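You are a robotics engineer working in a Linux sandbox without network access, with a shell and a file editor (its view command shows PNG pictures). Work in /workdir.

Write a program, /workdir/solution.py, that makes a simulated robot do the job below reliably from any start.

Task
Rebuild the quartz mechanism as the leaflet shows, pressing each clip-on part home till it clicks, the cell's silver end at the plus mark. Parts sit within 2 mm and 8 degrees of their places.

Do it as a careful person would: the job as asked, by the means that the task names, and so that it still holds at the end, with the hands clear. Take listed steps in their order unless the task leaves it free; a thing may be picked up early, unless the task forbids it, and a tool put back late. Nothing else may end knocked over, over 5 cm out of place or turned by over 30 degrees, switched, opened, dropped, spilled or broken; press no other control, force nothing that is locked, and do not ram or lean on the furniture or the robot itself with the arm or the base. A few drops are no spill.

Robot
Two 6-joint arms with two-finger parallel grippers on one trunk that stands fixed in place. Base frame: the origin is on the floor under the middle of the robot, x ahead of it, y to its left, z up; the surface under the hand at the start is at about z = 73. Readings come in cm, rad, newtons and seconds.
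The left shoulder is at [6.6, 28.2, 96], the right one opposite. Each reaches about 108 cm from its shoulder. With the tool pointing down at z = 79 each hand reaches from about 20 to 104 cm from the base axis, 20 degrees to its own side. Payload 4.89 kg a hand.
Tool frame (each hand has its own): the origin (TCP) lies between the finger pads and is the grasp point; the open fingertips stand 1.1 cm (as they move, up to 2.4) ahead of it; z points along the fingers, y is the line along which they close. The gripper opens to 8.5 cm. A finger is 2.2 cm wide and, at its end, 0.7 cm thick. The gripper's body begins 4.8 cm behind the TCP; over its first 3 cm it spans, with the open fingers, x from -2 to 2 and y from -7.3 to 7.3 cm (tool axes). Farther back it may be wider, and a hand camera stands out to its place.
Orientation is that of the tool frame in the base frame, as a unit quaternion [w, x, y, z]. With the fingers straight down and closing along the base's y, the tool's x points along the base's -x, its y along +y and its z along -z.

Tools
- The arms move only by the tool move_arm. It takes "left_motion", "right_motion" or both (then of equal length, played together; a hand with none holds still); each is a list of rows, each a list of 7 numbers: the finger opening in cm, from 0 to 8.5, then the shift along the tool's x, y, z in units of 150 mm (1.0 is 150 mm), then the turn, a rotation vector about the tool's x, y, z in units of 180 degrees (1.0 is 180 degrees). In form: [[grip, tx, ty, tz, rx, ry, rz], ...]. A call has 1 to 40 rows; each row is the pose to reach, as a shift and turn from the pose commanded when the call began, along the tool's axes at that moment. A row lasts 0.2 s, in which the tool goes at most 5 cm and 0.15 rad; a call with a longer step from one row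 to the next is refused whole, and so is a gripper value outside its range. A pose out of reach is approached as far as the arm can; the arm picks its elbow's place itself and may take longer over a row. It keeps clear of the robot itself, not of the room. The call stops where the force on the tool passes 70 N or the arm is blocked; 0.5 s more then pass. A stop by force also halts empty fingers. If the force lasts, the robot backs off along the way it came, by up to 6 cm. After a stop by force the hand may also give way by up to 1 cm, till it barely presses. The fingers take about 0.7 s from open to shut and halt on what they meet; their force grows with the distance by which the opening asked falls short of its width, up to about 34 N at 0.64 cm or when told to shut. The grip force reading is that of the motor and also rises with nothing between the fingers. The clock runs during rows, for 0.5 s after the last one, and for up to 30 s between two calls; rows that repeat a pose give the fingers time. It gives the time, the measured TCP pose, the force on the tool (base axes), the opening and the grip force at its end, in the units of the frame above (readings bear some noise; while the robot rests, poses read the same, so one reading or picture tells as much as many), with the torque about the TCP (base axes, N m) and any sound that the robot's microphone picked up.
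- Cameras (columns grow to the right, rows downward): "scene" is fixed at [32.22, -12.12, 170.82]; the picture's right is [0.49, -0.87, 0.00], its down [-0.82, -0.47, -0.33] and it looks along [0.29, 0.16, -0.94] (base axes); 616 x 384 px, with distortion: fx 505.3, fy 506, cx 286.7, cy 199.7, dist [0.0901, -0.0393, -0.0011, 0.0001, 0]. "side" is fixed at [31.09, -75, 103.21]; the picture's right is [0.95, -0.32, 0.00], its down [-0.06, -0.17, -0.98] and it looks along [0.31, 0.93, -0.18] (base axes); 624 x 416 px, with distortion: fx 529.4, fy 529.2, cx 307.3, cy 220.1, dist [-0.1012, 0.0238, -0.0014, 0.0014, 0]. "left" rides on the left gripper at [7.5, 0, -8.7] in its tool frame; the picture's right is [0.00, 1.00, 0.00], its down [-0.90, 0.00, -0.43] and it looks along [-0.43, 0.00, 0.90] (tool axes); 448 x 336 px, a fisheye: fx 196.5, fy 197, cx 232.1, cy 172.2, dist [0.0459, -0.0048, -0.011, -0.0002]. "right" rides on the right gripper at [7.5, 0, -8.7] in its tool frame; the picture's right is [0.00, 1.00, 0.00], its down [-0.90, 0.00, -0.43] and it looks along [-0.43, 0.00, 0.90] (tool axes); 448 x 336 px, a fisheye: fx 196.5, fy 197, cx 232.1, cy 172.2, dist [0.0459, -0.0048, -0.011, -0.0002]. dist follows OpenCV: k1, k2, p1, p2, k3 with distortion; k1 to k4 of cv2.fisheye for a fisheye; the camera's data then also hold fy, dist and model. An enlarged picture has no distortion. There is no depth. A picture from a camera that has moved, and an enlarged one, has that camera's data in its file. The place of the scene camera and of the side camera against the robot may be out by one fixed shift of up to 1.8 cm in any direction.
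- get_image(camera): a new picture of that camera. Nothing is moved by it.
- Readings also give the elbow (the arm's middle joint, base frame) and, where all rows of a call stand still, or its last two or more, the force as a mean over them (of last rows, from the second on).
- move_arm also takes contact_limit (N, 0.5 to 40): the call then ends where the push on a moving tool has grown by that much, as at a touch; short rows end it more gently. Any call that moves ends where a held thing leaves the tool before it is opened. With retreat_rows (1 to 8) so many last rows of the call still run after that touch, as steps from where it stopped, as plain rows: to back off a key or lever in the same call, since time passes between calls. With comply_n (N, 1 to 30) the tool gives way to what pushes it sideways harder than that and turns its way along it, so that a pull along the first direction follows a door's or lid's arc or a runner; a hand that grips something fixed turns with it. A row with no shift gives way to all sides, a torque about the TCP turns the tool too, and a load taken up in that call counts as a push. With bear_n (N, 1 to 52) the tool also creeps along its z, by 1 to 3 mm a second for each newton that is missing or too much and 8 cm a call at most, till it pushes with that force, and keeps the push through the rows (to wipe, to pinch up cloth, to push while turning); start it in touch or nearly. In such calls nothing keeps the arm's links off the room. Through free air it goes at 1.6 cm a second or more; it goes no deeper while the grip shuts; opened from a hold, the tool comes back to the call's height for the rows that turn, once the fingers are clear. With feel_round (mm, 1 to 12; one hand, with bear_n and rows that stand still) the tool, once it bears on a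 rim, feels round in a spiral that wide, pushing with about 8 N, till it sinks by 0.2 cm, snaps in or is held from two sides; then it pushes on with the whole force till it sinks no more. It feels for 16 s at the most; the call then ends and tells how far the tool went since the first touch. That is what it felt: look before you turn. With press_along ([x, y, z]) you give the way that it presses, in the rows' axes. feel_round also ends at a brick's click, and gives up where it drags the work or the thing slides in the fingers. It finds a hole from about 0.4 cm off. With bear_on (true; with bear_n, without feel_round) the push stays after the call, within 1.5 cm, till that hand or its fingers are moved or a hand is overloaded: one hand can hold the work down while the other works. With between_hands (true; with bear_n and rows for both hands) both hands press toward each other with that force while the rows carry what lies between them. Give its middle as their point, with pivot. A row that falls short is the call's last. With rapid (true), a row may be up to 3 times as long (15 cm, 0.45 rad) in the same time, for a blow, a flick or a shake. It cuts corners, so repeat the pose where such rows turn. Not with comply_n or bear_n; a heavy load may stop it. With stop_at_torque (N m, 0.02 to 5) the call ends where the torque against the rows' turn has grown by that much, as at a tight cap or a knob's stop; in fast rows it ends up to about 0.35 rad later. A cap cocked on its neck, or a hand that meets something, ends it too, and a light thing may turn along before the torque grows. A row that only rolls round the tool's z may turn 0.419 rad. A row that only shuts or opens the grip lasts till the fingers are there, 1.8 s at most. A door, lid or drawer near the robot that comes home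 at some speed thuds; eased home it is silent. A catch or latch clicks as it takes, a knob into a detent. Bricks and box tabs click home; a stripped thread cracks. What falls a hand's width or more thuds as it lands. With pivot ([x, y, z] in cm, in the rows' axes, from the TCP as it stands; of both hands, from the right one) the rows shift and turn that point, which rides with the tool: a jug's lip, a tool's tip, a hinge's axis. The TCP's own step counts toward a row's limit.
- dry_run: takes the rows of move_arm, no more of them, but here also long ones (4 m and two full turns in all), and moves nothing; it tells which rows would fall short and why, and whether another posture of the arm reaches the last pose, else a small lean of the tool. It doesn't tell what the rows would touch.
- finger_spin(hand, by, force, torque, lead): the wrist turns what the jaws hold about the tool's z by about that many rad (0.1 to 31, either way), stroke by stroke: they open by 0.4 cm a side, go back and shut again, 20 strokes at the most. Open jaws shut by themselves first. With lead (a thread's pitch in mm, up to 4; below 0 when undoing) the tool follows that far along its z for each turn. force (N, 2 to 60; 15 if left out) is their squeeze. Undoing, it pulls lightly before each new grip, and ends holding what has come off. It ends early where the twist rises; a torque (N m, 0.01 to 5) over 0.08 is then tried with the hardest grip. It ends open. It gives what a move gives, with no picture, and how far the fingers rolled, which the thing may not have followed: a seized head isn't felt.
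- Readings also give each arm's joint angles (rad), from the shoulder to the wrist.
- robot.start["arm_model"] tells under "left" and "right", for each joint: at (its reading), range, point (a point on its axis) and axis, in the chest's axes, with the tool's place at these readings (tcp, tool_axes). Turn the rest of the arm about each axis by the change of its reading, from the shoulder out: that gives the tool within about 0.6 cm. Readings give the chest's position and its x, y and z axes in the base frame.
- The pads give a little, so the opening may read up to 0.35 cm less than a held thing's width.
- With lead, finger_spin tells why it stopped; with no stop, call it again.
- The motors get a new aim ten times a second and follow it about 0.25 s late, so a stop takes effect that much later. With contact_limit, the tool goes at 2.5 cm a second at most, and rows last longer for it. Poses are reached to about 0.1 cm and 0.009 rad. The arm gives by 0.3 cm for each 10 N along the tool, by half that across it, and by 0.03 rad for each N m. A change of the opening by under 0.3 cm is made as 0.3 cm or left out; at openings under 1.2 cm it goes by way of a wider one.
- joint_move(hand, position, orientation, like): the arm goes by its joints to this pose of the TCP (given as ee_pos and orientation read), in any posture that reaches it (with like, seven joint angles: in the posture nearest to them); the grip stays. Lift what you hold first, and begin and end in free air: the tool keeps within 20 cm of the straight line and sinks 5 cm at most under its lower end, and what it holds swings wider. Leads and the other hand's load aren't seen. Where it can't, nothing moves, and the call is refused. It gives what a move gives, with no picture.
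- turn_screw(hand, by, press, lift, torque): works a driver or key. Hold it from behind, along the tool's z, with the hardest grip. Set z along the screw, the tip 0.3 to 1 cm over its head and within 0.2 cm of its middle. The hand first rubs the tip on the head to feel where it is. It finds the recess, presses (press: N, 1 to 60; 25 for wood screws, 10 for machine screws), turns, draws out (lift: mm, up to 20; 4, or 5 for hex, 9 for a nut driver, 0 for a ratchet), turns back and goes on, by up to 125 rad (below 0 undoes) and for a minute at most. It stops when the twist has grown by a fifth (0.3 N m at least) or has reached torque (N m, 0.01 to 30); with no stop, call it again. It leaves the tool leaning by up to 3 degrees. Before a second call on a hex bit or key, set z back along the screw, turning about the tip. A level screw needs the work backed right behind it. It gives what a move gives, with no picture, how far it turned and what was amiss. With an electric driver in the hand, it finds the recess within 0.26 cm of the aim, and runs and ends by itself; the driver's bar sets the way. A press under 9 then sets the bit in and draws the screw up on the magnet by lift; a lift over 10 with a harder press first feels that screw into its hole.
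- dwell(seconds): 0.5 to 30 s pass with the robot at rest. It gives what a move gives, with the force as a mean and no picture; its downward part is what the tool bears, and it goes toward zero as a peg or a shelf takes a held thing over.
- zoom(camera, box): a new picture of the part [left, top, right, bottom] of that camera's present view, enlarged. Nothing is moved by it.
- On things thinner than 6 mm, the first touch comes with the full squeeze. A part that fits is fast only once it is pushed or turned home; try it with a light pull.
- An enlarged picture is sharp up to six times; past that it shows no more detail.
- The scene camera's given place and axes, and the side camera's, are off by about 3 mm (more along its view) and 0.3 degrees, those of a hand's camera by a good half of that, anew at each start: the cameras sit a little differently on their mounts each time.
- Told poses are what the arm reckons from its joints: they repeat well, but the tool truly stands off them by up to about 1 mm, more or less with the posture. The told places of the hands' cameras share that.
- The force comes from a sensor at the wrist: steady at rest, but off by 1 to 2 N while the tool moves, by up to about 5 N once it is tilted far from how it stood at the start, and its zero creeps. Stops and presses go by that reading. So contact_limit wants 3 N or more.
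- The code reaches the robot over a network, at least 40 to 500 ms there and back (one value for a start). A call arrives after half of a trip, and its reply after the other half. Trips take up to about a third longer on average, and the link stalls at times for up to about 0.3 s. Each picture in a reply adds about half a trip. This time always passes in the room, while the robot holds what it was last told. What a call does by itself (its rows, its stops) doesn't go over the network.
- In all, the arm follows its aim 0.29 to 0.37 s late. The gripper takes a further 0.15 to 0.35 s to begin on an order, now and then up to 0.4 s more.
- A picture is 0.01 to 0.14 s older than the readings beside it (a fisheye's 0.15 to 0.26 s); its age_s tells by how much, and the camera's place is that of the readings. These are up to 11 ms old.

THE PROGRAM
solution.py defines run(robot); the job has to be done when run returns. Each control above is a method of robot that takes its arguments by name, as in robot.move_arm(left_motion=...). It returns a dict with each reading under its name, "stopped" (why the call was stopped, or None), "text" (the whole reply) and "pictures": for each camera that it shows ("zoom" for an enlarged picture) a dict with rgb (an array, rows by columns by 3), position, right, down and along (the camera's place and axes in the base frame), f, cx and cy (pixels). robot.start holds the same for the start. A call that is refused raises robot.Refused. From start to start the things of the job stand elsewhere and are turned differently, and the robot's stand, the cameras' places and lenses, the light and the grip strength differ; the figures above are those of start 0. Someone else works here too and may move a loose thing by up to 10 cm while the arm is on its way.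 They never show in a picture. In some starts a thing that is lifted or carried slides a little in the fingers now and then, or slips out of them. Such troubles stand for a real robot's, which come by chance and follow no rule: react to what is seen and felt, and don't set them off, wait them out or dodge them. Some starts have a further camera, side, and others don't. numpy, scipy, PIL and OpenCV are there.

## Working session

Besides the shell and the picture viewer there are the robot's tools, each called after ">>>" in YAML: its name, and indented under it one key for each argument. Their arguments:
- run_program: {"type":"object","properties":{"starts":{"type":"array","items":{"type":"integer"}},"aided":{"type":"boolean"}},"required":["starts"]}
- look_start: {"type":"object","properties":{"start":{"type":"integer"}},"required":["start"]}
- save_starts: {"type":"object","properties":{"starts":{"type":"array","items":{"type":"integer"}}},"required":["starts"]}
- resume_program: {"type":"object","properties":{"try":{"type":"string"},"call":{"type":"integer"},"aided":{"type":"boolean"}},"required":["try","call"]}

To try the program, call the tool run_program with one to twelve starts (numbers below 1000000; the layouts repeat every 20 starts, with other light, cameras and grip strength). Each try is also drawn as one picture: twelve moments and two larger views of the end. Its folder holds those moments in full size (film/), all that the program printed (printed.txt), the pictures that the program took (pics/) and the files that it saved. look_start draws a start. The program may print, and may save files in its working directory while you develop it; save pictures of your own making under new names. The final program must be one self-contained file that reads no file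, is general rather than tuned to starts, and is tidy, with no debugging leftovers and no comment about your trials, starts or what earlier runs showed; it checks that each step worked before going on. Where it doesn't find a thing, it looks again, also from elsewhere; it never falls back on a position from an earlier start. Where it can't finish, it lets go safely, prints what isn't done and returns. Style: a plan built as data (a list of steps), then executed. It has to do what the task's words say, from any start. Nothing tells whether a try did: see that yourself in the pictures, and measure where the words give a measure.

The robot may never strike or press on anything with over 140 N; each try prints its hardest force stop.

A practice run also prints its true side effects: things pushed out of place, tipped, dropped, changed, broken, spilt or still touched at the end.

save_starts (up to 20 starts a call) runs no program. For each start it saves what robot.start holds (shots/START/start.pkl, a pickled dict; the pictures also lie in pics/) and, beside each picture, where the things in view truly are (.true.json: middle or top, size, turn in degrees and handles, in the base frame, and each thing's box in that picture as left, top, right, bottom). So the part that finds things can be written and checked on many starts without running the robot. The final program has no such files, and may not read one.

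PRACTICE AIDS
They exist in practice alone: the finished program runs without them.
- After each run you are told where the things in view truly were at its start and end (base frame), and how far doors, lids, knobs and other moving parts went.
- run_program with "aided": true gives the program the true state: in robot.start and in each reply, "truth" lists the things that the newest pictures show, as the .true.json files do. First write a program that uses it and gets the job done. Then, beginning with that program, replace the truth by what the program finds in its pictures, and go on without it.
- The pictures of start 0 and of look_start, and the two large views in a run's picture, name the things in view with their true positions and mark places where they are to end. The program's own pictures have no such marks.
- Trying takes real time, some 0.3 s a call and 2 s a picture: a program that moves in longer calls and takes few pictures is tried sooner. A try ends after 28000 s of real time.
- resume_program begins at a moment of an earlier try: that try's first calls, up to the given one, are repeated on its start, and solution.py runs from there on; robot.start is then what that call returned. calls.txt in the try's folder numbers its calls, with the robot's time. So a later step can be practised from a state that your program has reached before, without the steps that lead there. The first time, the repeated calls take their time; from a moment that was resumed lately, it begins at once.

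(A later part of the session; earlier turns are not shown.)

```bash
cd /workdir && cat src/i_work.py
```

```text
# ---------------------------------------------------------------- the work

TRAVEL, LOOKOUT = 83.4, 109.0
OVER_GEARS = 1.4  # the fingertips keep so far over the housing's floor when they set a gear in
FEELING = [(0, 0)] * 2 + [far * np.array(way) for far in (0.08, 0.16) for way in ((1, 0), (-1, 0), (0, 1), (0, -1))]


class Workshop:
    """The steps of the job. Each raises Trouble if it did not work."""

    def __init__(self, robot):
        self.hands = [Hand(robot, side) for side in ("right", "left")]
        self.scene, self.hand = Scene(), None
        self.held = self.grasp = self.home = self.backing = None
        self.before = self.source = self.astray = self.laid = None
        self.failed, self.spots, self.strikes, self.misses, self.headroom = [], [], 0, 0, 0
        self.pressed = self.outdated = False
        self.lot = np.random.default_rng(0)

    # ---- getting about

    def travel(self, hand, goal, **options):
        """To a pose from above, keeping low and going round the leaflet."""
        start, end = (above(T, TRAVEL + self.headroom) for T in (hand.aim, goal))
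        leaflet, back = self.scene.leaflet(), -self.scene.where["leaflet"][:3, 1]
        if clearance(leaflet, goal, 0, options.get("grip", hand.gap)) < 0.3:
            raise Trouble("there is no room beside the leaflet")
        needed = min(2.5, *(clearance(leaflet, T, 0, 8.5) - 0.2 for T in (start, end)))
        detours = [[twist(far * back) @ T for T in ends]
                   for far in (6, 12, 20) for ends in ([start], [end], [start, end])]
        for detour in ([], *detours, [above(start, LOOKOUT), above(end, LOOKOUT)]):
            route = [start, *detour, end]
            if all(clearance(leaflet, T, 0, 8.5) > needed
                   for a, b in zip(route, route[1:]) for T in hand.line(a, b, 2.0)):
                break
        hand.go(*route, goal, step=4.5 if self.held is None else 2.0, **options)

    def park(self, hand):
        self.travel(hand, pose(42, 42 * hand.sign, 103, np.pi))

    def choose_hand(self, name):
        """Takes the arm that has to stretch least, unless that is needed to hold the cover."""
        if self.astray is None and self.scene.way_off_cover(name).any():
            to_cover = self.scene.middle("smoky cover") - self.scene.middle(name)
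            return self.switch_to(min(self.hands, key=lambda hand: hand.sign * to_cover[1]))
        others = ["housing"] + ["parts board"] * (name in PROPPED and self.astray is not None)
        places = [self.scene.where[thing][:2, 3] for thing in (name, *others)]

        def stretch(hand):
            across = max(-hand.sign * places[0][1] - 20, 0)
            return max(norm(place - hand.pivot) for place in places) + 20 * across - 4 * (hand is self.hand)

        return self.switch_to(min(self.hands, key=stretch))

    def switch_to(self, hand):
        """The other arm gets out of its way."""
        self.stand_back()
        if self.hand not in (None, hand):
            self.park(self.hand)
        self.hand = hand
        return hand

    def clear_hands(self, _=None):
        self.switch_to(None)

    # ---- looking round

    def check_cameras(self, _):
        for hand in self.hands:
            for x in (49.5, 45, 54, 41):
                hand.go(above(hand.aim, LOOKOUT), pose(x, 4 + 20 * hand.sign, LOOKOUT, np.pi), grip=2.0, rest=3)
                if hand.calibrate():
                    break

    def survey(self, wanted=None):
        """Looks over the whole bench, and again from elsewhere if something is missing."""
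        self.clear_hands()
        self.outdated = False
        for ahead, aside in ((0, 0), (-4, 7), (3, -5)):
            cameras = [], []
            for hand, views in zip(self.hands, cameras):
                y = 4 + hand.sign * (20 + aside)
                for x in (49.5 + ahead, 75 + ahead):
                    hand.go(above(hand.aim, LOOKOUT), pose(x, y, LOOKOUT, np.pi), grip=8.5, rest=4)
                    views += [hand.look((x + dx, y + dy, TABLE), 13.5) for dx in (-12.5, 8.5) for dy in (-11.5, 11.5)]
                hand.go(pose(42, 42 * hand.sign, LOOKOUT, np.pi))
            missing = self.scene.read_plan(TablePlan(*cameras))
            missing = [name for name in missing if name == wanted or name not in PARTS]
            if not missing:
                return
        raise Missing("not found: " + ", ".join(missing))

    def surprise(self, words):
        """Trouble that calls for a new survey, since the bench is not as it was seen."""
        self.outdated = True
        return Trouble(words)

    def locate_housing(self, _):
        hand, housing = self.choose_hand("housing"), self.scene.where["housing"]
        self.travel(hand, housing @ hand_at(tips(0, 0, 7.5, -90), 8.5), grip=8.5, rest=3)
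        self.scene.measure_housing([hand.look(housing[:3, 3], 8)])

    def overlook(self, hand, point):
        """One wide view of the bench from over a point."""
        self.travel(hand, pose(*point[:2], LOOKOUT, np.pi), grip=8.5, rest=4)
        return hand.look((*point[:2], TABLE), 27)

    # ---- taking a part

    def usual_grasp(self, name):
        """The best grasp from straight above for a part that waits in its place, and the room it leaves."""
        part, T, hand = PARTS[name], self.scene.where[name], self.hand
        turns = np.radians(range(0, 360, 10)) - yaw_of(T) if part.teeth is not None else [0]
        grips = [hand_at(pose(yaw=turn) @ grip, part.width) for grip in usual_grips(name) for turn in turns]
        T = T if name == "red cell" else pose(*T[:3, 3], yaw_of(T))
        near, leaflet = self.scene.obstacles(name, self.scene.board_of.get(name)), self.scene.leaflet()
        near, pull = near[norm(near[:, :2] - T[:2, 3], axis=1) < 12], self.scene.way_off_cover(name)
        found = []
        for grip, opening in product(grips, (min(part.width + more, 8.5) for more in (1.0, 0.6))):
            P = T @ grip
            room = min(clearance(near, P, part.width, opening), clearance(leaflet, P, 0, 3) - 1, 0.6)
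            wrist, firmness = abs(hand.twist_of(P)), 2 * abs(P[:3, 1] @ pull) - P[2, 3]
            merit = min(room, 4 * room - 0.6) + 0.4 * opening + firmness - 0.1 * wrist - 5 * (wrist > 2.85)
            found.append((Grasp(merit, P, inv(grip), part.width, opening, UP), room))
        return max(found, key=lambda pair: pair[0].merit)

    def planned_grasp(self, name, shift=(0, 0, 0)):
        scene = self.scene
        return choose_grasp(name, twist(shift) @ scene.where[name], scene.surroundings(name, shift), scene.leaflet(),
                            scene.seat(name), self.hand, self.failed)

    def sight(self, name):
        """Notes how the bench looks, goes over a part and measures it; surveys the bench again if it is gone."""
        scene = self.scene
        for _ in range(3):
            if name in scene.where:
                hand, midway = self.choose_hand(name), (scene.middle(name) + scene.middle("housing")) / 2
                self.before, self.source = (hand, midway, self.overlook(hand, midway)), scene.where[name]
                for higher in (0, 1.5):
                    hover = above(pose(z=2.5) @ self.usual_grasp(name)[0].pose, TABLE + 7.6)
                    self.travel(hand, pose(z=higher) @ hover, grip=8.5 if PARTS[name].width > 2 else 3.0, rest=3)
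                    if scene.measure(name, hand.look(scene.middle(name), radius_of(name) + 1.5 + higher)):
                        self.source, (grasp, room) = scene.where[name], self.usual_grasp(name)
                        return (room < 0.05 or len(self.failed) > 1) and self.planned_grasp(name) or grasp
                if scene.times_in_vain(name, self.source[:2, 3]):
                    found = self.study(name, scene.middle(name), Changes(*self.before[2:] * 2), [self.source])
                    if found.support > SURE:
                        return self.adopt(name, found.pose)
                scene.doubt(name)
            self.survey(name)
        raise Trouble(f"the {name} is not to be found")

    def track_down(self, name):
        """Finds a part that has gone astray, by what has changed on the bench, and measures how it lies."""
        scene, (hand, midway, before), (middle, size) = self.scene, self.before, ball_of(name)
        changes, found = Changes(before, self.overlook(self.switch_to(hand), midway)), []
        changes.forget(cloud_of(name, self.source))
        source, hints = carry(self.source, middle), [self.source, scene.seat(name)]
        places = [*changes.places(size, self.astray), self.astray]
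        if self.laid is not None or norm((self.astray - source)[:2]) < 1:
            places, hints, self.laid = [self.astray, *places[:-1]], hints if self.laid is None else [self.laid], None
        if 1 < norm((self.astray - source)[:2]) < 10:
            places.insert(2, source)
        for place in places:
            scene.where[name] = twist(place)
            self.choose_hand(name)
            T, support = self.study(name, place, changes, hints)
            if support > SEEN and name in scene.board_of and scene.same_place(name, T, self.source):
                scene.where[name], self.astray = self.source, None
                return self.sight(name)
            found.append(Fit(T, support + 0.2 * changes.share(cloud_of(name, T))))
            if found[-1].support > SURE + 0.2:
                break
        if best_of(found).support < SURE + 0.1:
            del scene.where[name]
            self.astray = None if name in MARKS else self.astray
            raise Trouble(f"the {name} is not to be found")
        return self.adopt(name, best_of(found).pose)

    def adopt(self, name, T):
        """Takes note of a part that lies out of its place, and plans a grasp for it.

        The hanger looks the same from both sides; if it will not click, it is taken to lie face down.
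        """
        if name == "hanger plate" and self.pressed and len(self.failed) > 1:
            T = T @ about((0, 0, 0.07), (0, np.pi, 0))
        self.scene.where[name], self.astray = T, carry(T, ball_of(name)[0])
        self.scene.board_of.pop(name, None)
        self.headroom = 6 * (name in ("bridge plate", "smoky cover") and T[2, 2] < 0.5)
        return self.planned_grasp(name)

    def study(self, name, place, changes, hints):
        """Looks at a place from three sides, for a part that may lie any way up."""
        hand, views = self.hand, []
        for back, heading in product((0, 5, 9), np.radians([130, 180, 230, 270, 90])):
            T = pose(*(place - back * self.scene.where["leaflet"][:3, 1])[:2], TABLE + 9.8 + self.headroom, heading)
            if len(views) < 3 and hand.reaches(T) and clearance(self.scene.leaflet(), T, 0, 8.5) > 0.5:
                self.travel(hand, T, grip=8.5, rest=3)
                views.append(hand.look(place, ball_of(name)[1] + 2))
        if len(views) < 2:
            return Fit(twist(place), 0.0)
        T, support = locate(name, views, place, changes, hints)
        return Fit(self.scene.settled(name, T, views), support)

    def take(self, name):
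        """A part that can't be gripped for fitting as it lies is first pushed clear or laid upright on bare wood."""
        if self.outdated:
            self.survey()
        for _ in range(7):
            if self.held is None:
                grasp = self.sight(name) if self.astray is None else self.track_down(name)
                if self.scene.lies_in_seat(name) and not self.pressed:
                    self.scene.where[name], self.hand.clicked = self.scene.seat(name), False
                    return
                stubborn = self.misses > 1 and name not in self.scene.board_of
                if (stubborn or not grasp) and self.push_clear(name):
                    continue
                if not grasp:
                    raise Trouble(f"there is no room to take the {name}")
                self.pick(name, grasp)
            if self.grasp.usual:
                return
            self.lay_down(name)
            on_end = name == "smoky cover" and abs(self.laid[2, 0]) > 0.95
            grasp = on_end and self.adopt(name, self.laid)
            if grasp:
                self.pick(name, grasp)
        raise Trouble(f"the {name} does not come to lie so that it can be fitted")

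    def push_clear(self, name):
        """Shut fingers slide a part to where it can be gripped, or toward the open, if they can."""
        hand, scene = self.hand, self.scene
        scenario = name, scene.where[name], scene.surroundings(name), hand
        ways = [way for way in pushes(*scenario) if times_tried(way, self.failed) < 0.6]
        ways = ways or nudges(*scenario, self.lot)
        if not ways:
            return False
        self.misses, self.astray = 0, carry(scene.where[name], ball_of(name)[0])
        self.failed.append(next((way for way in ways[:12] if self.planned_grasp(name, way.shift)), ways[0]))
        _, start, shift, force = self.failed[-1]
        self.travel(hand, above(start, TABLE + 8), grip=0)
        if hand.lower(pose(z=1.3) @ start):
            raise self.surprise(f"the way down beside the {name} is blocked")
        hand.settle(pose(z=1.3) @ start, 0.1)
        hand.lower(start, 3.0)
        if hand.at[2, 3] > start[2, 3] + 0.6:
            raise Trouble(f"the fingers met something beside the {name}")
        hand.bear(force)
        before = hand.at
        hand.send(hand.line(hand.aim, twist(shift) @ hand.aim, 0.15), contact_limit=10.0 if force else 5.0)
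        self.laid = hand.at @ inv(before) @ scene.where[name]
        self.astray = carry(self.laid, ball_of(name)[0])
        hand.rise(3.0)
        return True

    def reach_for(self, name, grasp):
        """Brings the open fingers round a part."""
        hand, P, way = self.hand, grasp.pose, grasp.way
        hover, ready = twist(max((TABLE + 7.6 - P[2, 3]) / way[2], 2.5) * way) @ P, twist(1.3 * way) @ P
        if norm(untwist(inv(hand.aim) @ hover) / (12, 12, 12, 1, 1, 1)) > 0.3:
            self.travel(hand, hover, grip=grasp.opening)
        hand.go(hover, grip=grasp.opening)
        if hover[2, 3] - ready[2, 3] > 1.6 and hand.lower(ready):
            raise self.surprise(f"the way down to the {name} is blocked")
        hand.settle(ready, 0.1)
        touched = hand.lower(P)
        if touched and hand.at[2, 3] > P[2, 3] + 0.2:
            raise Trouble(f"the fingers met something over the {name}")
        if grasp.grounded:
            if touched or hand.lower(pose(z=-0.35) @ P, 3.0):
                hand.bear(CORNER_FORCE if abs(P[2, 0]) > CORNER_PITCH else 4.0)
        elif abs(hand.at[2, 3] - P[2, 3]) > 0.08:
            hand.send([pose(z=np.clip(P[2, 3] - hand.at[2, 3], -0.2, 0.2)) @ hand.aim] * 2)

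    def pick(self, name, grasp):
        part, hand, scene = PARTS[name], self.hand, self.scene
        self.astray, self.laid, self.grasp, self.strikes = scene.middle(name), scene.where[name], grasp, 0
        self.failed.append(grasp)
        self.misses += 1
< truncated lines 280-282 >
...h):
            raise Trouble(f"the fingers missed the {name}")
        held = twist(carry(inv(hand.at), grasp.pose[:3, 3]) * (1, 0, 1)) @ grasp.held
        higher = pose(z=hand_at(held @ part.grip, part.width)[2, 3])
        if grasp.usual and "contact" in name and higher[2, 3] > 0.14:
            hand.let_go()
            hand.settle(higher @ hand.at, step=0.3)
            hand.fingers(0)
            held = inv(higher) @ held
        self.draw_off_cover(name)
        self.held, hand.clicked = held @ part.hang if grasp.usual else held, False
        hand.rise(2.5)
        self.check_hold(name)
        if grasp.light and self.left_behind(name):
            self.held = None
            raise Trouble(f"the {name} was not lifted")
        self.stand_back()
        self.misses, self.laid, self.pressed = 0, None, False
        scene.board_of.pop(name, None)
        del scene.where[name]

    def left_behind(self, name):
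        """A light grip can't be felt, so the camera looks whether the plate is between the pads."""
        hand, shape = self.hand, ALL_ROUND[name]
        view = hand.look(carry(hand.at @ self.held, ball_of(name)[0]), ball_of(name)[1] + 3)
        lifted, lying = (fit(shape, search(shape, [T], view, radius)[0].pose, [view], [0.1] * 3 + [0.1] * 3).support
                         for T, radius in ((hand.at @ self.held, 0.3), (self.scene.where[name], 0.6)))
        return lying > lifted + 0.15

    def props(self, name, lean):
        """The hand's poses that leave a flat plate on its block, or a slot plate against the edge of the board."""
        board, P = self.scene.where["parts board"], lean @ self.held
        if name in SLOTS:
            foot, base = pose(*P[:2, 3], 0, np.arctan2(P[1, 2], P[0, 2])), SHAPES["parts board"][0]
            x, _, z = cloud_of(name, inv(foot) @ P).T
            off = x[z < 1.05].max() + 0.04
            places = [pose(*corner, 0, np.arctan2(side[0], -side[1])) @ pose(-off, -along, 0.04)
                      for corner, side in zip(base.outline, base.sides) for along in np.arange(2.5, norm(side) - 2)]
        else:
            foot, middle = pose(*P[:2, 3], 0, np.arctan2(-P[0, 1], P[1, 1])), PARTS[name].push[:3, 3]
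            places = [pose(*BOARDS["parts board"][name]) @ about(middle, turn * UP) for turn in (0, np.pi)]
        return [board @ place @ inv(foot) @ lean for place in places]

    def bare_spots(self, name, lean):
        """The hand's poses that leave the held part on the table."""
        lean = twist(-carry(lean @ self.held, ball_of(name)[0]) * (1, 1, 0)) @ lean
        spots = [spot for spot in self.before[1] + lattice((-24, 24), (-24, 24), (0, 0), step=3)
                 if 32 < norm(spot[:2] - self.hand.pivot) < 74 and spot[0] > 38 and self.hand.sign * spot[1] > -12
                 and self.scene.on_bench(spot)]
        return [pose(x, y, TABLE, heading) @ lean
                for x, y, _ in spots for heading in np.radians([90, 135, 180, 225, 270])]

    def ways_to_lay(self, name):
        """The roomiest pose for each heading of the hand, and whether it props the part up; those that do first."""
        hand, width, midway, (middle, size) = self.hand, self.grasp.width, self.before[1], ball_of(name)
        _, lean, can_prop = laying(name, self.held, width)
        things = np.vstack([self.scene.obstacles(name), self.scene.leaflet()])

        def merit(T):
            spot = carry(T @ self.held, middle)
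            free = min(norm(clutter[:, :2] - spot[:2], axis=1).min() - size, 4 if propped else 7)
            far = norm(spot[:2] - midway[:2]) + 2 * max(norm(spot[:2] - hand.pivot) - 64, 0)
            return free + 3 * min(clearance(clutter, T, 0, 8.5), 2) - 0.1 * far + abs(T[0, 1])

        for propped in (True, False) if can_prop else (False,):
            clutter, headings = (things[np.abs(things[:, 2] - TABLE - 1) > 0.01] if propped else things)[::3], set()
            poses = list(filter(hand.reaches, (self.props if propped else self.bare_spots)(name, lean)))
            for T in sorted(poses, key=merit, reverse=True) if name in SLOTS or not propped else poses:
                if round(yaw_of(T), 1) not in headings and clearance(things, T, width, width + 1.2) > 0:
                    headings.add(round(yaw_of(T), 1))
                    yield T, propped

    def work_left(self, name, T, propped):
        """Zero if a part that is let go in this pose can be gripped for fitting; it is worse where that has failed."""
        if not propped:
            T = at_rest(name, T)
            T = pose(z=TABLE - cloud_of(name, T)[:, 2].min()) @ T
        self.scene.where[name] = T
        grasp = self.planned_grasp(name)
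        del self.scene.where[name]
        again = sum(norm(carry(T, ball_of(name)[0]) - spot) < 2 for spot in self.spots) * propped
        return 0.4 * again + (9 if not grasp else 0 if grasp.usual else 1 + laying(name, grasp.held, grasp.width).cost)

    def lay_down(self, name):
        """Props the held part up for a new grip, or lays it on bare wood as upright as the hand can lean."""
        hand, options = self.hand, []
        for T, propped in self.ways_to_lay(name):
            options.append((round(self.work_left(name, T @ self.held, propped), 1), T, propped))
            if options[-1][0] == 0:
                break
        if not options:
            raise Trouble(f"there is no room to lay the {name} down")
        _, T, propped = min(options, key=lambda option: option[0])
        if propped:
            foot = (T @ self.held)[:3, 3]
            self.travel(hand, pose(*foot[:2], TRAVEL + 1, np.pi), rest=3)
            T = self.scene.measure_board("parts board", hand.look(foot, 8)) @ T
        self.travel(hand, pose(z=2.2) @ T)
        hand.settle(pose(z=0.8) @ T, 0.1)
        hand.lower(T, 3.0)
        self.laid, self.held = hand.at @ self.held, None
        self.astray = carry(self.laid, ball_of(name)[0])
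        self.spots.append(self.astray)
        hand.fingers(min(hand.gap + 1.2, 8.5))
        hand.go(pose(z=0.1) @ hand.aim @ pose(z=2), hand.aim @ pose(z=6), step=1.0)

    def draw_off_cover(self, name):
        """A part may be caught on the loose cover; the other hand keeps that on the bench."""
        hand, way = self.hand, self.scene.way_off_cover(name)
        if way.any():
            corners = carry(self.scene.where["smoky cover"], list(product((-3.8, 3.8), (-1.6, 1.6), [2.1])))
            self.hold_down(min(corners, key=lambda corner: corner @ way + hand.sign * corner[1]), 1.1)
            hand.send(hand.line(hand.aim, twist(3.8 * way) @ hand.aim, 0.12))
            if norm(hand.force[:2]) > 4:
                self.astray = self.laid = None
                raise self.surprise(f"the {name} is caught on the cover")

    def check_hold(self, name):
        if not self.hand.holds(self.grasp.width):
            raise Trouble(f"the {name} is not in the fingers")

    def look_in_hand(self, name):
        self.check_hold(name)
        hand = self.hand
        view = hand.look(carry(hand.at @ self.held, (0, 0, 0.4)), radius_of(name) + 1.5)
        return view, self.scene.measure_held(name, hand, self.held, view)

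    def over_bare_wood(self, name):
        """A pose near the housing in which the camera sees nothing else behind the held part."""
        hand, housing = self.hand, self.scene.where["housing"]
        T = above(self.seated_hand(name, housing), TRAVEL)
        eye, middle = (T @ hand.mount)[:3, 3], carry(T @ self.held, (0, 0, 0.6))
        leaflet, enough = self.scene.leaflet(), 1.2 * radius_of(name) + 1.6
        clutter = np.vstack([self.scene.obstacles(name), leaflet[leaflet[:, 2] < middle[2]]])
        shrink = (middle[2] - eye[2]) / (clutter[:, 2:] - eye[2])

        def merit(shift):
            room = norm(eye + (clutter - shift - eye) * shrink - middle, axis=1).min()
            return min(room, enough) - 0.04 * norm(shift) - 0.03 * norm(T[:3, 3] + shift - hand.at[:3, 3])

        shifts = [housing[:3, :3] @ shift for shift in product(range(-16, 17), range(-13, 5), [0])]
        for spot in (twist(shift) @ T for shift in sorted(shifts, key=merit, reverse=True)):
            within_reach = norm(spot[:2, 3] - hand.pivot) < 84 and hand.sign * spot[1, 3] > -20
            if within_reach and clearance(leaflet, spot, 0, 8.5) > 2.5:
                return spot
        return T

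    def examine(self, name):
        """Measures how the part sits in the fingers."""
        self.travel(self.hand, self.over_bare_wood(name), rest=3)
        _, found = self.look_in_hand(name)
        if found.support < SEEN - 0.1:
            raise Trouble(f"the {name} is not to be seen in the fingers")
        self.held = found.pose

    # ---- fitting it

    def seated_hand(self, name, housing):
        """The hand's pose when the part that it holds is home."""
        part, held = PARTS[name], self.held
        if part.teeth is not None:
            held = held @ pose(yaw=-yaw_of(held) - yaw_of(part.grip))
        return housing @ part.seat @ inv(held)

    def line_up(self, name):
        """Brings the part just over its seat. If it seems to have slid on the way, it is examined anew."""
        part, hand, scene = PARTS[name], self.hand, self.scene
        hover = max(part.entry + 0.5, {"stator plate": 2.6, "rotor": 2.6, "smoky cover": 3.2}.get(name, 0))
        for again in (True, False):
            self.travel(hand, pose(z=hover) @ self.seated_hand(name, scene.where["housing"]), rest=3)
            view, found = self.look_in_hand(name)
            if not again or norm((found.pose - self.held)[:3, 3]) < 0.1:
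                break
            self.examine(name)
        views = [hand.look(scene.where["housing"][:3, 3], 7.5), view]
        self.home = self.seated_hand(name, scene.measure_housing(views, [(SHAPES[name], hand.at @ self.held)]))
        ready = pose(z=part.entry + 0.25) @ self.home
        if hover > part.entry + 0.8:
            hand.go(above(self.home, hand.aim[2, 3]))
            if hand.lower(ready):
                raise Trouble(f"the way down is blocked for the {name}")
        hand.settle(ready, 0.07)

    def insert(self, name):
        """Sets the part on its pins or into its slot, feeling round the place that the camera gives."""
        part, hand, home = PARTS[name], self.hand, self.home
        drop = part.drop
        if name in ARBORS:
            drop = max(drop, self.scene.where["housing"][2, 3] + OVER_GEARS + tip_depth(hand.gap) - home[2, 3])
        deepest = max(part.entry - 0.45, drop - 0.08)
        heights = [*part.entry + np.array([0.25, 0.25, 0.05, -0.1]), part.entry / 2 + deepest / 2, deepest, deepest]
        for x, y in FEELING:
            hand.send([twist(home[:3, :3] @ (x, y, 0) + (0, 0, height)) @ home for height in heights])
            self.check_hold(name)
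            if hand.clicked or hand.at[2, 3] - home[2, 3] < max(part.entry - 0.17, drop + 0.13):
                break
            hand.send([pose(z=part.entry + 0.25 - deepest) @ hand.aim])
        else:
            raise Trouble(f"the {name} does not go in")
        end = twist((*(0.012 * hand.force[:2]), drop - deepest)) @ hand.aim
        if end[2, 3] < hand.aim[2, 3] - 0.3:
            hand.lower(end, 8.0)
        else:
            hand.send([end] * 2)

    def back_up(self, name):
        """The housing is held down by its cover."""
        self.hold_down(carry(self.scene.where["housing"], (3 * self.hand.sign, -3, 2.5)), 0.25)

    def hold_down(self, point, depth):
        """The other hand, leaning to its own side, presses on the cover at this point."""
        other = next(hand for hand in self.hands if hand is not self.hand)
        touch = hand_at(tips(*point, 180, roll=35 * other.sign), 0)
        other.go(pose(z=3.4) @ touch @ pose(z=15), grip=0)
        self.backing = other
        other.go(pose(z=1.4) @ touch, step=2.5, rest=1)
        if not other.lower(pose(z=-0.3) @ touch):
            raise Trouble("the other hand does not feel the cover")
        pressing = other.line(other.aim, pose(z=-depth) @ other.aim, 0.25)
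        other.send(pressing + pressing[-1:] * 2)

    def stand_back(self, _=None):
        other = self.backing
        if other:
            if other.at[2, 3] < TRAVEL:
                lifted = pose(z=other.at[2, 3] - other.aim[2, 3] + 1.3) @ other.aim
                other.go(lifted, lifted @ pose(z=15))
            self.park(other)
            self.backing = None

    def press_held(self, name):
        """A thin part is kept in the fingers till it has clicked."""
        hand = self.hand
        hand.press(22 if name in SLOTS else 24)
        if name in SLOTS and not hand.clicked and hand.at[2, 3] > self.home[2, 3] + 0.22:
            raise Trouble(f"the {name} did not go home")

    def release(self, name):
        self.hand.let_go()
        self.held, self.scene.where[name] = None, self.scene.seat(name)
        self.astray = self.scene.middle(name)
        self.hand.rise(3.0)

    def press_home(self, name):
        """If it has not clicked yet, shut fingers press on its middle."""
        hand, self.pressed = self.hand, True
        if not hand.clicked:
            touch = self.scene.seat(name) @ hand_at(PARTS[name].push, 0)
            hand.go(above(hand.aim, touch[2, 3] + 3), pose(z=3) @ touch, grip=0)
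            hand.settle(pose(z=1) @ touch)
            hand.lower(pose(z=-0.3) @ touch)
            hand.press(44)
            hand.rise(3.0)
        if not hand.clicked:
            raise Trouble(f"the {name} did not click")

    def inspect(self, name):
        hand, seat = self.hand, self.scene.seat(name)
        hand.go(hand.aim, grip=8.5, rest=4)
        seen = self.scene.is_seated(name, hand.look(carry(seat, (0, 0, 0.4)), radius_of(name) + 1.5))
        if not (seen or hand.clicked):
            raise Trouble(f"the {name} is not in its seat")
        self.scene.placed.append(name)
        self.astray, self.failed, self.spots, self.pressed, self.headroom = None, [], [], False, 0

    # ---- after trouble

    def recover(self, name):
        """Lifts the hands clear. A part that is not properly held is let go; a grip that keeps failing is given up."""
        self.stand_back()
        hand = self.hand
        if self.held is not None:
            self.astray, self.strikes = carry(hand.at @ self.held, ball_of(name)[0]), self.strikes + 1
            self.grasp = self.grasp._replace(usual=self.grasp.usual and self.strikes < 3)
            self.held = self.held if hand.holds(self.grasp.width) else None
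        if hand:
            if self.held is None and hand.grip == 0:
                hand.let_go()
            try:
                hand.rise(max(TRAVEL - hand.aim[2, 3], 1.0), rest=1)
            except Trouble:
                out = hand.at[:2, 3] - hand.pivot
                hand.go(twist((*(10 * unit(out) * np.sign(60 - norm(out))), 4)) @ hand.aim, step=2.0, rest=1)

    def put_back(self, name):
        if self.held is not None:
            self.lay_down(name)
```

```bash
cd /workdir && sed -n 274,290p src/i_work.py; ls src; wc -l src/*; cat src/j_*.py
```

```text
    def pick(self, name, grasp):
        part, hand, scene = PARTS[name], self.hand, self.scene
        self.astray, self.laid, self.grasp, self.strikes = scene.middle(name), scene.where[name], grasp, 0
        self.failed.append(grasp)
        self.misses += 1
        self.reach_for(name, grasp)
        hand.fingers(grasp.width if grasp.light else 0)
        if not hand.holds(grasp.width):
            raise Trouble(f"the fingers missed the {name}")
        held = twist(carry(inv(hand.at), grasp.pose[:3, 3]) * (1, 0, 1)) @ grasp.held
        higher = pose(z=hand_at(held @ part.grip, part.width)[2, 3])
        if grasp.usual and "contact" in name and higher[2, 3] > 0.14:
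            hand.let_go()
            hand.settle(higher @ hand.at, step=0.3)
            hand.fingers(0)
            held = inv(higher) @ held
a_geometry.py
b_models.py
c_fitting.py
d_hand.py
e_parts.py
f_finding.py
g_seeing.py
h_grasping.py
head.py
i_work.py
k_plan.py
   223 src/a_geometry.py
   229 src/b_models.py
   172 src/c_fitting.py
   184 src/d_hand.py
    58 src/e_parts.py
   166 src/f_finding.py
   356 src/g_seeing.py
   254 src/h_grasping.py
    15 src/head.py
   568 src/i_work.py
    45 src/k_plan.py
  2270 totalcat: 'src/j_*.py': No such file or directory
```

```bash
cd /workdir && cat src/head.py; grep -l "class Hand" src/*; cat $(grep -l "class Hand" src/*)
```

```text
"""Rebuilds the quartz mechanism, part by part, in the order of its leaflet.

The hand cameras find the parts by colour, then measure them by fitting edge models: where each
lies, how it sits in the fingers and where its seat is. The last millimetres go by feel.
"""

import re
from collections import Counter, namedtuple
from itertools import chain, product

import cv2
import numpy as np
from numpy.linalg import inv, norm
from scipy.spatial import ConvexHull, KDTree
from scipy.spatial.transform import Rotation
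src/d_hand.py
# ---------------------------------------------------------------- one arm and its camera

TABLE, SHOULDER = 73.0, 96.0


class Trouble(Exception):
    """A step that did not work out."""


class Missing(Trouble):
    """A thing is nowhere to be seen on the bench."""


def camera_pose(picture):
    axes = np.column_stack([picture["right"], picture["down"], picture["along"]])
    return twist(picture["position"], Rotation.from_matrix(axes).as_rotvec())


class Hand:
    """Poses are those of the upright hand frame: `at` as measured, `aim` as commanded."""

    def __init__(self, robot, side):
        self.robot, self.side, self.sign = robot, side, 1 if side == "left" else -1
        self.grip, self.idle, self.clicked = 8.5, np.zeros(3), False
        self.read(robot.start)
        self.aim = self.at
        self.lens = robot.start["pictures"][side]
        self.mount = inv(self.at) @ camera_pose(self.lens)
        self.pivot = np.array(robot.start["arm_model"][side]["point"][0][:2])

    def read(self, reply):
        w, x, y, z = reply[self.side + "_orientation"]
        self.at = twist(reply[self.side + "_ee_pos"], Rotation.from_quat([x, y, z, w]).as_rotvec()) @ UPRIGHT
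        self.gap = max(reply[self.side + "_finger_gap"], 0.0)
        self.force = np.array(reply.get(self.side + "_mean force", reply[self.side + "_contact_force"])) - self.idle

    def send(self, poses, **options):
        """One call through these poses. Tells why it was stopped, if it was."""
        steps = [untwist(UPRIGHT @ inv(self.aim) @ T @ UPRIGHT) for T in poses]
        rows = [[float(v) for v in (self.grip, *step[:3] / 15, *step[3:] / np.pi)] for step in steps]
        reply = self.robot.move_arm(**{self.side + "_motion": rows}, **options)
        self.read(reply)
        for sound in re.findall("snap|click|pop", "".join(re.findall("(?m)^heard.*", reply["text"].lower()))):
            self.clicked = sound != "pop"
        self.aim = self.at if reply["stopped"] else poses[-1]
        if self.grip and "left the tool" in (reply["stopped"] or ""):
            self.grip = min(self.grip + 0.4, 8.5)
        return reply["stopped"]

    def posture(self, T):
        """The wrist's turn at a pose, from the middle of its range, and its first joint as seen from the shoulder."""
        x, y, z = carry(T, (0, 0, 24.2)) - (*self.pivot, SHOULDER)
        pan = np.arctan2(y, x) + self.sign * np.arcsin(min(13.4 / np.hypot(x, y), 1))
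        c, s = np.cos(pan), np.sin(pan)
        link = unit(np.array([[0, 0, c], [0, 0, s], [-c, -s, 0]]) @ T[:3, 2])
        joint = (x, y, z) - 10 * link
        return np.arctan2(link @ T[:3, 1], -link @ T[:3, 0]), (joint[:2] @ (c, s), joint[2])

    def twist_of(self, T):
        return self.posture(T)[0]

    def reaches(self, T):
        """Whether the arm can come to a pose along the hand's axis, with its wrist well over the table."""
        (turn, (near, height)), (_, joint) = self.posture(T), self.posture(T @ pose(z=7))
        return (abs(turn) < 2.93 and SHOULDER + height > TABLE + 9
                and min(np.hypot(near, height), np.hypot(*joint)) > 21 and np.hypot(*joint) < 80.5)

    def line(self, start, end, step=4.5):
        """Poses along a straight line; the wrist turns through the middle of its range."""
        turn = wrap(yaw_of(end) - yaw_of(start))
        if abs(turn) > 0.3 or norm(end[:3, 3] - start[:3, 3]) > 6:
            turn += 2 * np.pi * np.round((self.twist_of(end) - self.twist_of(start) - turn) / (2 * np.pi))
        shift = end[:3, 3] - start[:3, 3]
        lean = untwist(inv(start) @ pose(yaw=-turn) @ end)[3:]
        count = int(np.ceil(max(norm(shift) / step, (abs(turn) + norm(lean)) / 0.145, 1)))
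        poses = []
        for share in np.arange(1, count + 1) / count:
            T = pose(yaw=share * turn) @ start @ twist(turn=share * lean)
            T[:3, 3] = start[:3, 3] + share * shift
            poses.append(T)
        return poses

    def go(self, *stations, grip=None, step=4.5, rest=0):
        """Through free air by way of these poses. At a rest the readings are taken as the truth."""
        self.grip = self.grip if grip is None else grip
        poses = [self.aim]
        for T in stations:
            poses += self.line(poses[-1], T, step) if not np.allclose(T, poses[-1]) else []
        poses = (poses[1:] or poses) + poses[-1:] * rest
        while poses:
            turned = [norm(untwist(inv(self.aim) @ T)[3:]) > 2.8 for T in poses[:40]] + [True]
            batch, poses = poses[:turned.index(True)], poses[turned.index(True):]
            stopped = self.send(batch)
            if stopped or norm(self.at[:3, 3] - batch[-1][:3, 3]) > 0.8:
                self.aim = self.at
                raise Trouble(stopped or f"the {self.side} arm fell short")
        if rest:
            miss = untwist(inv(self.aim) @ self.at)
            trust = 1.0 if norm(miss[:3]) > 0.17 else 0.5
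            self.aim = self.aim @ twist(trust * miss[:3], trust * miss[3:])
            self.idle, self.force = self.idle + self.force, np.zeros(3)

    def settle(self, T, within=0.08, **options):
        """To a pose in free air, once more if the arm comes to rest too far from it."""
        for _ in range(3):
            self.go(T, rest=2, **options)
            if norm(self.at[:3, 3] - T[:3, 3]) <= within:
                return

    def lower(self, T, limit=4.0):
        """Slowly to a pose, or till it touches. Tells whether it did."""
        return self.send(self.line(self.aim, T, 0.45), contact_limit=limit)

    def rise(self, height, rest=0):
        """Straight up, slowly at first."""
        slowly = self.line(self.aim, pose(z=0.6) @ self.aim, 0.3)
        self.go(*slowly, pose(z=height) @ self.aim, step=2.0, rest=rest)

    def bear(self, force):
        """Leans on what it touches with about this force."""
        for _ in range(3):
            if force and self.force[2] < force - 1.5:
                self.send([pose(z=(self.force[2] - force) / 28) @ self.aim] * 3)

    def press(self, force):
        """Down in small steps till a click, or till the push reaches this force. Then it eases off."""
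        start = self.at[2, 3]
        for _ in range(int(force / 5) + 3):
            if self.clicked or self.force[2] > force or self.at[2, 3] < start - 0.6:
                break
            if self.send([twist((*(0.012 * self.force[:2]), -0.25)) @ self.aim] * 3):
                break
        self.send(self.line(self.aim, twist(self.at[:3, 3] - self.aim[:3, 3] + (0, 0, 0.02)) @ self.aim) * 2)

    def fingers(self, grip):
        self.grip = grip
        self.send([self.aim] * 2)

    def let_go(self):
        """Opens just enough to leave a thing where it is."""
        held = self.gap
        for more in (0.4, 0.7, 1.2):
            self.fingers(min(max(held + more, 0.25 + more), 8.5))
            if self.gap > held + 0.15:
                return
        raise Trouble(f"the {self.side} hand did not open")

    def holds(self, width):
        return self.grip <= width and max(width - 0.36, 0.06) < self.gap < width + 0.16

    def pixels(self, points):
        """Where points in the base frame lie in the whole fisheye picture."""
        seen, k = carry(inv(self.at @ self.mount), points), self.lens["dist"]
        off = norm(seen[..., :2], axis=-1, keepdims=True) + 1e-9
        angle = np.arctan2(off, seen[..., 2:])
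        bent = angle * np.polyval([*k[::-1], 1], angle ** 2)
        return seen[..., :2] / off * bent * (self.lens["f"], self.lens["fy"]) + (self.lens["cx"], self.lens["cy"])

    def look(self, point, radius):
        """An enlarged picture of what lies within radius of the point."""
        size = np.array(self.lens["rgb"].shape[1::-1])
        distance = norm(np.asarray(point) - (self.at @ self.mount)[:3, 3])
        half = np.clip(self.lens["f"] * np.arctan(radius / distance), 30, 110)
        middle = np.clip(self.pixels(point), half, size - half)
        reply = self.robot.zoom(camera=self.side, box=[float(v) for v in (*middle - half, *middle + half)])
        view = View(reply["pictures"]["zoom"], self.at @ self.mount, [(finger_shape(self.gap), self.at)])
        view.finger_row = view.project(carry(self.at, (PAD_HALF + 0.1, 0, -0.1 - tip_depth(self.gap))))[1]
        return view

    def calibrate(self):
        """Finds the camera's true place on its mount from the pads it sees. Tells whether it did."""
        view = self.look(carry(self.at, (0, 0, -0.8)), 2.3)
        view.shades = []
        way = unit(self.at[:3, 3] - view.eye)
        starts = [twist(far * way) @ self.at for far in np.arange(-1.2, 1.3, 0.2)]
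        fits = [fit(pad_lines(self.gap + error), start.pose, [view], [0.5] * 3 + [0.003] * 3,
                    reaches=(8, 6, 4, 3, 2, 2), prior=self.at)
                for start in search(pad_lines(self.gap), starts, view, 1.2, slack=2)[:2]
                for error in np.arange(-0.08, 0.085, 0.01)]
        enough = max(best_of(fits).support - 0.03, 0.85)
        offsets = [untwist(inv(self.at) @ found.pose) for found in fits if found.support > enough]
        if offsets:
            self.mount = inv(twist(*np.mean(offsets, axis=0).reshape(2, 3))) @ self.mount
        return bool(offsets)
```

```bash
cd /workdir && grep -n "def tip_depth" -A6 src/*.py; grep -n "def hand_at" -A8 src/*.py; grep -n "def hand_blocks" -A22 src/*.py; cat src/e_parts.py; cat src/k_plan.py; for f in runs/0[4-6]*/log.txt; do grep -H -E "GRASP.*w [4-9]\.[0-9]+ op.*grounded True" $f | cut -c1-200; done | tail -40
```

```text
src/b_models.py:158:def tip_depth(gap):
src/b_models.py-159-    """How far below the hand's origin the fingers end; they swing on links."""
src/b_models.py-160-    return np.sqrt(5.715 ** 2 - (gap / 2 - 0.575) ** 2) - 3.236
src/b_models.py-161-
src/b_models.py-162-
src/b_models.py-163-def finger_shape(gap):
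src/b_models.py-164-    z, shape = -tip_depth(gap), []
src/e_parts.py:8:def hand_at(fingertips, gap):
src/e_parts.py-9-    return fingertips @ pose(z=tip_depth(gap))
src/e_parts.py-10-
src/e_parts.py-11-
src/e_parts.py-12-# seat: its place in the housing. grip: the fingertips in its own frame. width: between the pads.
src/e_parts.py-13-# entry: how far over its seat it first meets its pins or slot. teeth: how many a round part has.
src/e_parts.py-14-# push: where shut fingers can press it. clips: whether it clicks home. drop: how far over its seat
src/e_parts.py-15-# it is let go. hang: how it turns between the pads. backed: the housing has to be held against it.
src/e_parts.py-16-Part = namedtuple("Part", "seat grip width entry teeth push clips drop hang backed",
src/b_models.py:195:def hand_blocks(shut, opened):
src/b_models.py-196-    """The room that a hand takes while its fingers move: (back, front, near, far, low, high) for each side."""
src/b_models.py-197-    tip = -tip_depth(shut)
src/b_models.py-198-    return [(-PAD_HALF, PAD_HALF, shut / 2, opened / 2 + 0.72, tip, tip + 3.2),
src/b_models.py-199-            (-0.8, 0.8, shut / 2, opened / 2 + 1.35, tip + 0.6, tip + 3.2),
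src/b_models.py-200-            (-1.6, 1.6, -1, opened / 2 + 2.4, tip + 3.2, 4), (-2, 2, -1, 7.3, 4, 8), (-4, 4, -1, 4.5, 7.5, 18),
src/b_models.py-201-            (-6.5, 11, -1, 2, 7, 13), (-6.5, 6.5, -1, 6.5, 18, 24)]
src/b_models.py-202-
src/b_models.py-203-
src/b_models.py-204-def clearance(points, hand, shut, opened):
src/b_models.py-205-    """The room that points leave to a hand that comes along its axis and moves its fingers."""
src/b_models.py-206-    x, y, z = carry(inv(hand), points).T
src/b_models.py-207-    y, room = np.abs(y), np.inf
src/b_models.py-208-    for back, front, near, far, low, _ in hand_blocks(shut, opened):
src/b_models.py-209-        beyond = np.array([back - x, x - front, near - y, y - far, low - z])
src/b_models.py-210-        room = np.minimum(room, norm(beyond.clip(0), axis=0) + beyond.max(axis=0).clip(None, 0))
src/b_models.py-211-    return np.min(room, initial=np.inf)
src/b_models.py-212-
src/b_models.py-213-
src/b_models.py-214-def radius_of(name):
src/b_models.py-215-    return norm(cloud(SHAPES[name], np.eye(4))[:, :2], axis=1).max()
src/b_models.py-216-
src/b_models.py-217-
# ---------------------------------------------------------------- how each part is held and seated

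def tips(x, y, z, heading, pitch=0.0, roll=0.0):
    """A place for the point between the fingertips; heading is the camera's side, in degrees."""
    return pose(x, y, z, np.radians(heading)) @ twist(turn=np.radians([roll, pitch, 0]))


def hand_at(fingertips, gap):
    return fingertips @ pose(z=tip_depth(gap))


# seat: its place in the housing. grip: the fingertips in its own frame. width: between the pads.
# entry: how far over its seat it first meets its pins or slot. teeth: how many a round part has.
# push: where shut fingers can press it. clips: whether it clicks home. drop: how far over its seat
# it is let go. hang: how it turns between the pads. backed: the housing has to be held against it.
Part = namedtuple("Part", "seat grip width entry teeth push clips drop hang backed",
                  defaults=(None, None, False, 0.03, np.eye(4), False))


def gear(name, heading, teeth, hub):
    x, y, z = ARBORS[name]
    return Part(pose(x, y, z), tips(0, 0, hub, heading), 0.56, (3.4 if name == "green gear" else 1.8) - z, teeth)


def contact(side):
    return Part(pose(side * 2.692, 3.351), tips(0, 0.3, 1.36, -90), 0.128, 0.485, clips=True,
                push=tips(side * 0.33, 0, 1.8, -90), hang=about((0, 0, 1.55), (0, -side * 0.085, 0)))


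PARTS = {
    "stator plate": Part(pose(-3.9, -1.475), tips(0, 1.2, 0.195, -90, 25), 0.96, 0.81, drop=0.62),
    "rotor": gear("rotor", -50, 0, 0.68),
    "copper coil": Part(pose(-3.9, -1.475, 0.145), tips(0, 0.6, 0.45, -90), 1.0, 0.67),
    "circuit card": Part(pose(-0.7, 0.661), tips(2.15, 0, 0.85, 180), 0.166, 0.485, clips=True,
                         push=tips(0, 0.4, 1.85, 180)),
    "white gear": gear("white gear", -128, 40, 0.55),
    "yellow gear": gear("yellow gear", -52, 46, 0.55),
    "blue gear": gear("blue gear", -58, 43, 0.52),
    "green gear": gear("green gear", -160, 26, 0.28),
    "red gear": gear("red gear", -60, 49, 0.28),
    "bridge plate": Part(pose(*BRIDGE_MIDDLE, 1.935), tips(0.6, -1.2, -0.4, -90), 7.6, 0.43, clips=True,
                         push=tips(0.4, -0.2, 0.296, -90)),
    "silver contact": contact(-1),
    "gold contact": contact(1),
    "smoky cover": Part(pose(0, -1.8, RIM), tips(0, 0, 0.7, 0), 5.88, 0.71, clips=True, push=tips(0, 0, 2.1, -90)),
    "hanger plate": Part(pose(0, 5.397), tips(0, 0.8, -0.55, -90), 3.0, 0.6, clips=True, backed=True,
                         push=tips(0, 1.05, 0.135, -90)),
    "setting wheel": Part(pose(2.9, -0.337, 2.62), tips(0, 0, 0.2, -90), 1.5, 0.78, teeth=0, clips=True,
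                          push=tips(0, 0, 1.13, -90)),
    "red cell": Part(pose(0, 3.351, 0.6), tips(0, 0, 0.2, 0), 1.44, 0.9, clips=True, push=tips(0, 0, 1.44, -90)),
}
LOOSE = ["red cell", "yellow gear", "white gear", "setting wheel", "rotor", "smoky cover"]


def phases(name, T):
    """The pose, turned through the ways in which a gear's teeth may stand."""
    teeth = PARTS[name].teeth
    return [T @ pose(yaw=2 * np.pi * k / 5 / teeth) for k in range(5)] if teeth else [T]
# ---------------------------------------------------------------- the plan

Step = namedtuple("Step", "action subject")
WHILE_HELD = ("examine", "line_up", "insert", "press_held", "release")  # not needed for a part that fell into its seat
PATIENCE = 16  # so much trouble is borne with one subject


def make_plan():
    """The steps in order. After trouble, work goes back to the first step with the same subject."""
    plan = [Step("check_cameras", "cameras"), Step("survey", "bench"), Step("locate_housing", "bench")]
    for name, part in PARTS.items():
        actions = [("take", True), ("examine", True), ("line_up", True), ("insert", True), ("back_up", part.backed),
                   ("press_held", part.clips), ("release", True), ("press_home", part.clips),
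                   ("stand_back", part.backed), ("inspect", True)]
        plan += [Step(action, name) for action, needed in actions if needed]
    return plan + [Step("clear_hands", "hands")]


def run(robot):
    shop, plan, failures = Workshop(robot), make_plan(), Counter()

    def attempt(action, subject):
        try:
            getattr(shop, action)(subject)
            return True
        except (Trouble, robot.Refused) as trouble:
            print(f"{action} ({subject}): {trouble}")
            failures[subject] += 4 if isinstance(trouble, Missing) else 1
            return False

    index = 0
    while index < len(plan):
        action, subject = plan[index]
        if action in WHILE_HELD and shop.held is None or attempt(action, subject):
            index += 1
            continue
        if not attempt("recover", subject):
            attempt("recover", subject)
        if failures[subject] >= PATIENCE:
            attempt("put_back", subject)
            attempt("clear_hands", subject)
            break
        index = [step.subject for step in plan].index(subject)
    left = [name for name in PARTS if name not in shop.scene.placed]
    print("Not fitted: " + ", ".join(left) if left else "The mechanism is rebuilt.")
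runs/042_start2/log.txt:   GRASP bridge plate merit 2.40 w 7.60 op 8.50 usual False grounded True erects False at [46.41 10.66 75.06] head 80 pitch -9 roll -5 lay 0.11 0s
runs/042_start4/log.txt:   GRASP bridge plate merit 2.42 w 7.60 op 8.50 usual False grounded True erects False at [54.8   0.71 75.57] head -90 pitch 7 roll 6 lay 0.12 0s
runs/049_start0/log.txt:   GRASP bridge plate merit 1.36 w 7.60 op 8.10 usual False grounded True light False at [68.27 21.44 75.64] head 178 pitch 24 roll -10 lay 0.03 0s
runs/049_start0/log.txt:   GRASP bridge plate merit 2.49 w 7.60 op 8.50 usual True grounded True light False at [68.48 24.52 74.48] head 156 pitch 0 roll -0 lay 0.15 0s
runs/049_start4/log.txt:   GRASP bridge plate merit 1.62 w 7.60 op 8.50 usual False grounded True light False at [55.62  1.17 76.16] head -68 pitch -25 roll 17 lay 0.07 0s
runs/049_start4/log.txt:   GRASP bridge plate merit 2.24 w 7.60 op 8.50 usual False grounded True light False at [56.42  0.48 75.74] head -66 pitch -4 roll 14 lay 0.13 0s
runs/049_start4/log.txt:   GRASP bridge plate merit 2.55 w 7.60 op 8.50 usual True grounded True light False at [57.65  1.35 75.2 ] head 101 pitch -1 roll -2 lay 0.28 0s
runs/049_start4/log.txt:   GRASP bridge plate merit 2.53 w 7.60 op 8.50 usual True grounded True light False at [59.58  1.87 75.21] head 101 pitch -1 roll -2 lay 0.28 0s
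runs/052_start18/log.txt:   GRASP bridge plate merit 2.49 w 7.60 op 8.50 usual True grounded True light False at [64.12 -7.19 74.48] head -96 pitch 0 roll 0 lay 0.15 0s
runs/062_start10/log.txt:   GRASP bridge plate merit 2.49 w 7.60 op 8.50 usual True grounded True light False at [57.38 -5.14 74.48] head -139 pitch 0 roll 0 lay 0.15 0s
runs/062_start10/log.txt:   GRASP bridge plate merit 2.49 w 7.60 op 8.50 usual True grounded True light False at [53.23 -1.35 74.48] head -178 pitch 0 roll 0 lay 0.15 0s
runs/062_start10/log.txt:   GRASP bridge plate merit 2.49 w 7.60 op 8.50 usual True grounded True light False at [50.12  6.16 74.48] head -179 pitch 0 roll 0 lay 0.15 0s
runs/062_start11/log.txt:   GRASP bridge plate merit 2.22 w 7.60 op 8.50 usual False grounded True light False at [54.08  3.2  76.76] head -161 pitch -19 roll 2 lay 0.20 1s
runs/062_start13/log.txt:   GRASP bridge plate merit 2.49 w 7.60 op 8.50 usual True grounded True light False at [54.66  2.39 74.48] head 0 pitch -0 roll 0 lay 0.15 0s
runs/062_start13/log.txt:   GRASP bridge plate merit 2.49 w 7.60 op 8.50 usual True grounded True light False at [52.54  1.71 74.48] head -142 pitch 0 roll 0 lay 0.15 0s
runs/062_start9/log.txt:   GRASP bridge plate merit 2.49 w 7.60 op 8.50 usual True grounded True light False at [42.68 30.91 74.48] head -11 pitch -0 roll -0 lay 0.15 0s
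runs/062_start9/log.txt:   GRASP bridge plate merit 2.43 w 7.60 op 8.50 usual False grounded True light False at [35.35 28.83 74.69] head 176 pitch -12 roll 0 lay 0.14 0s
```

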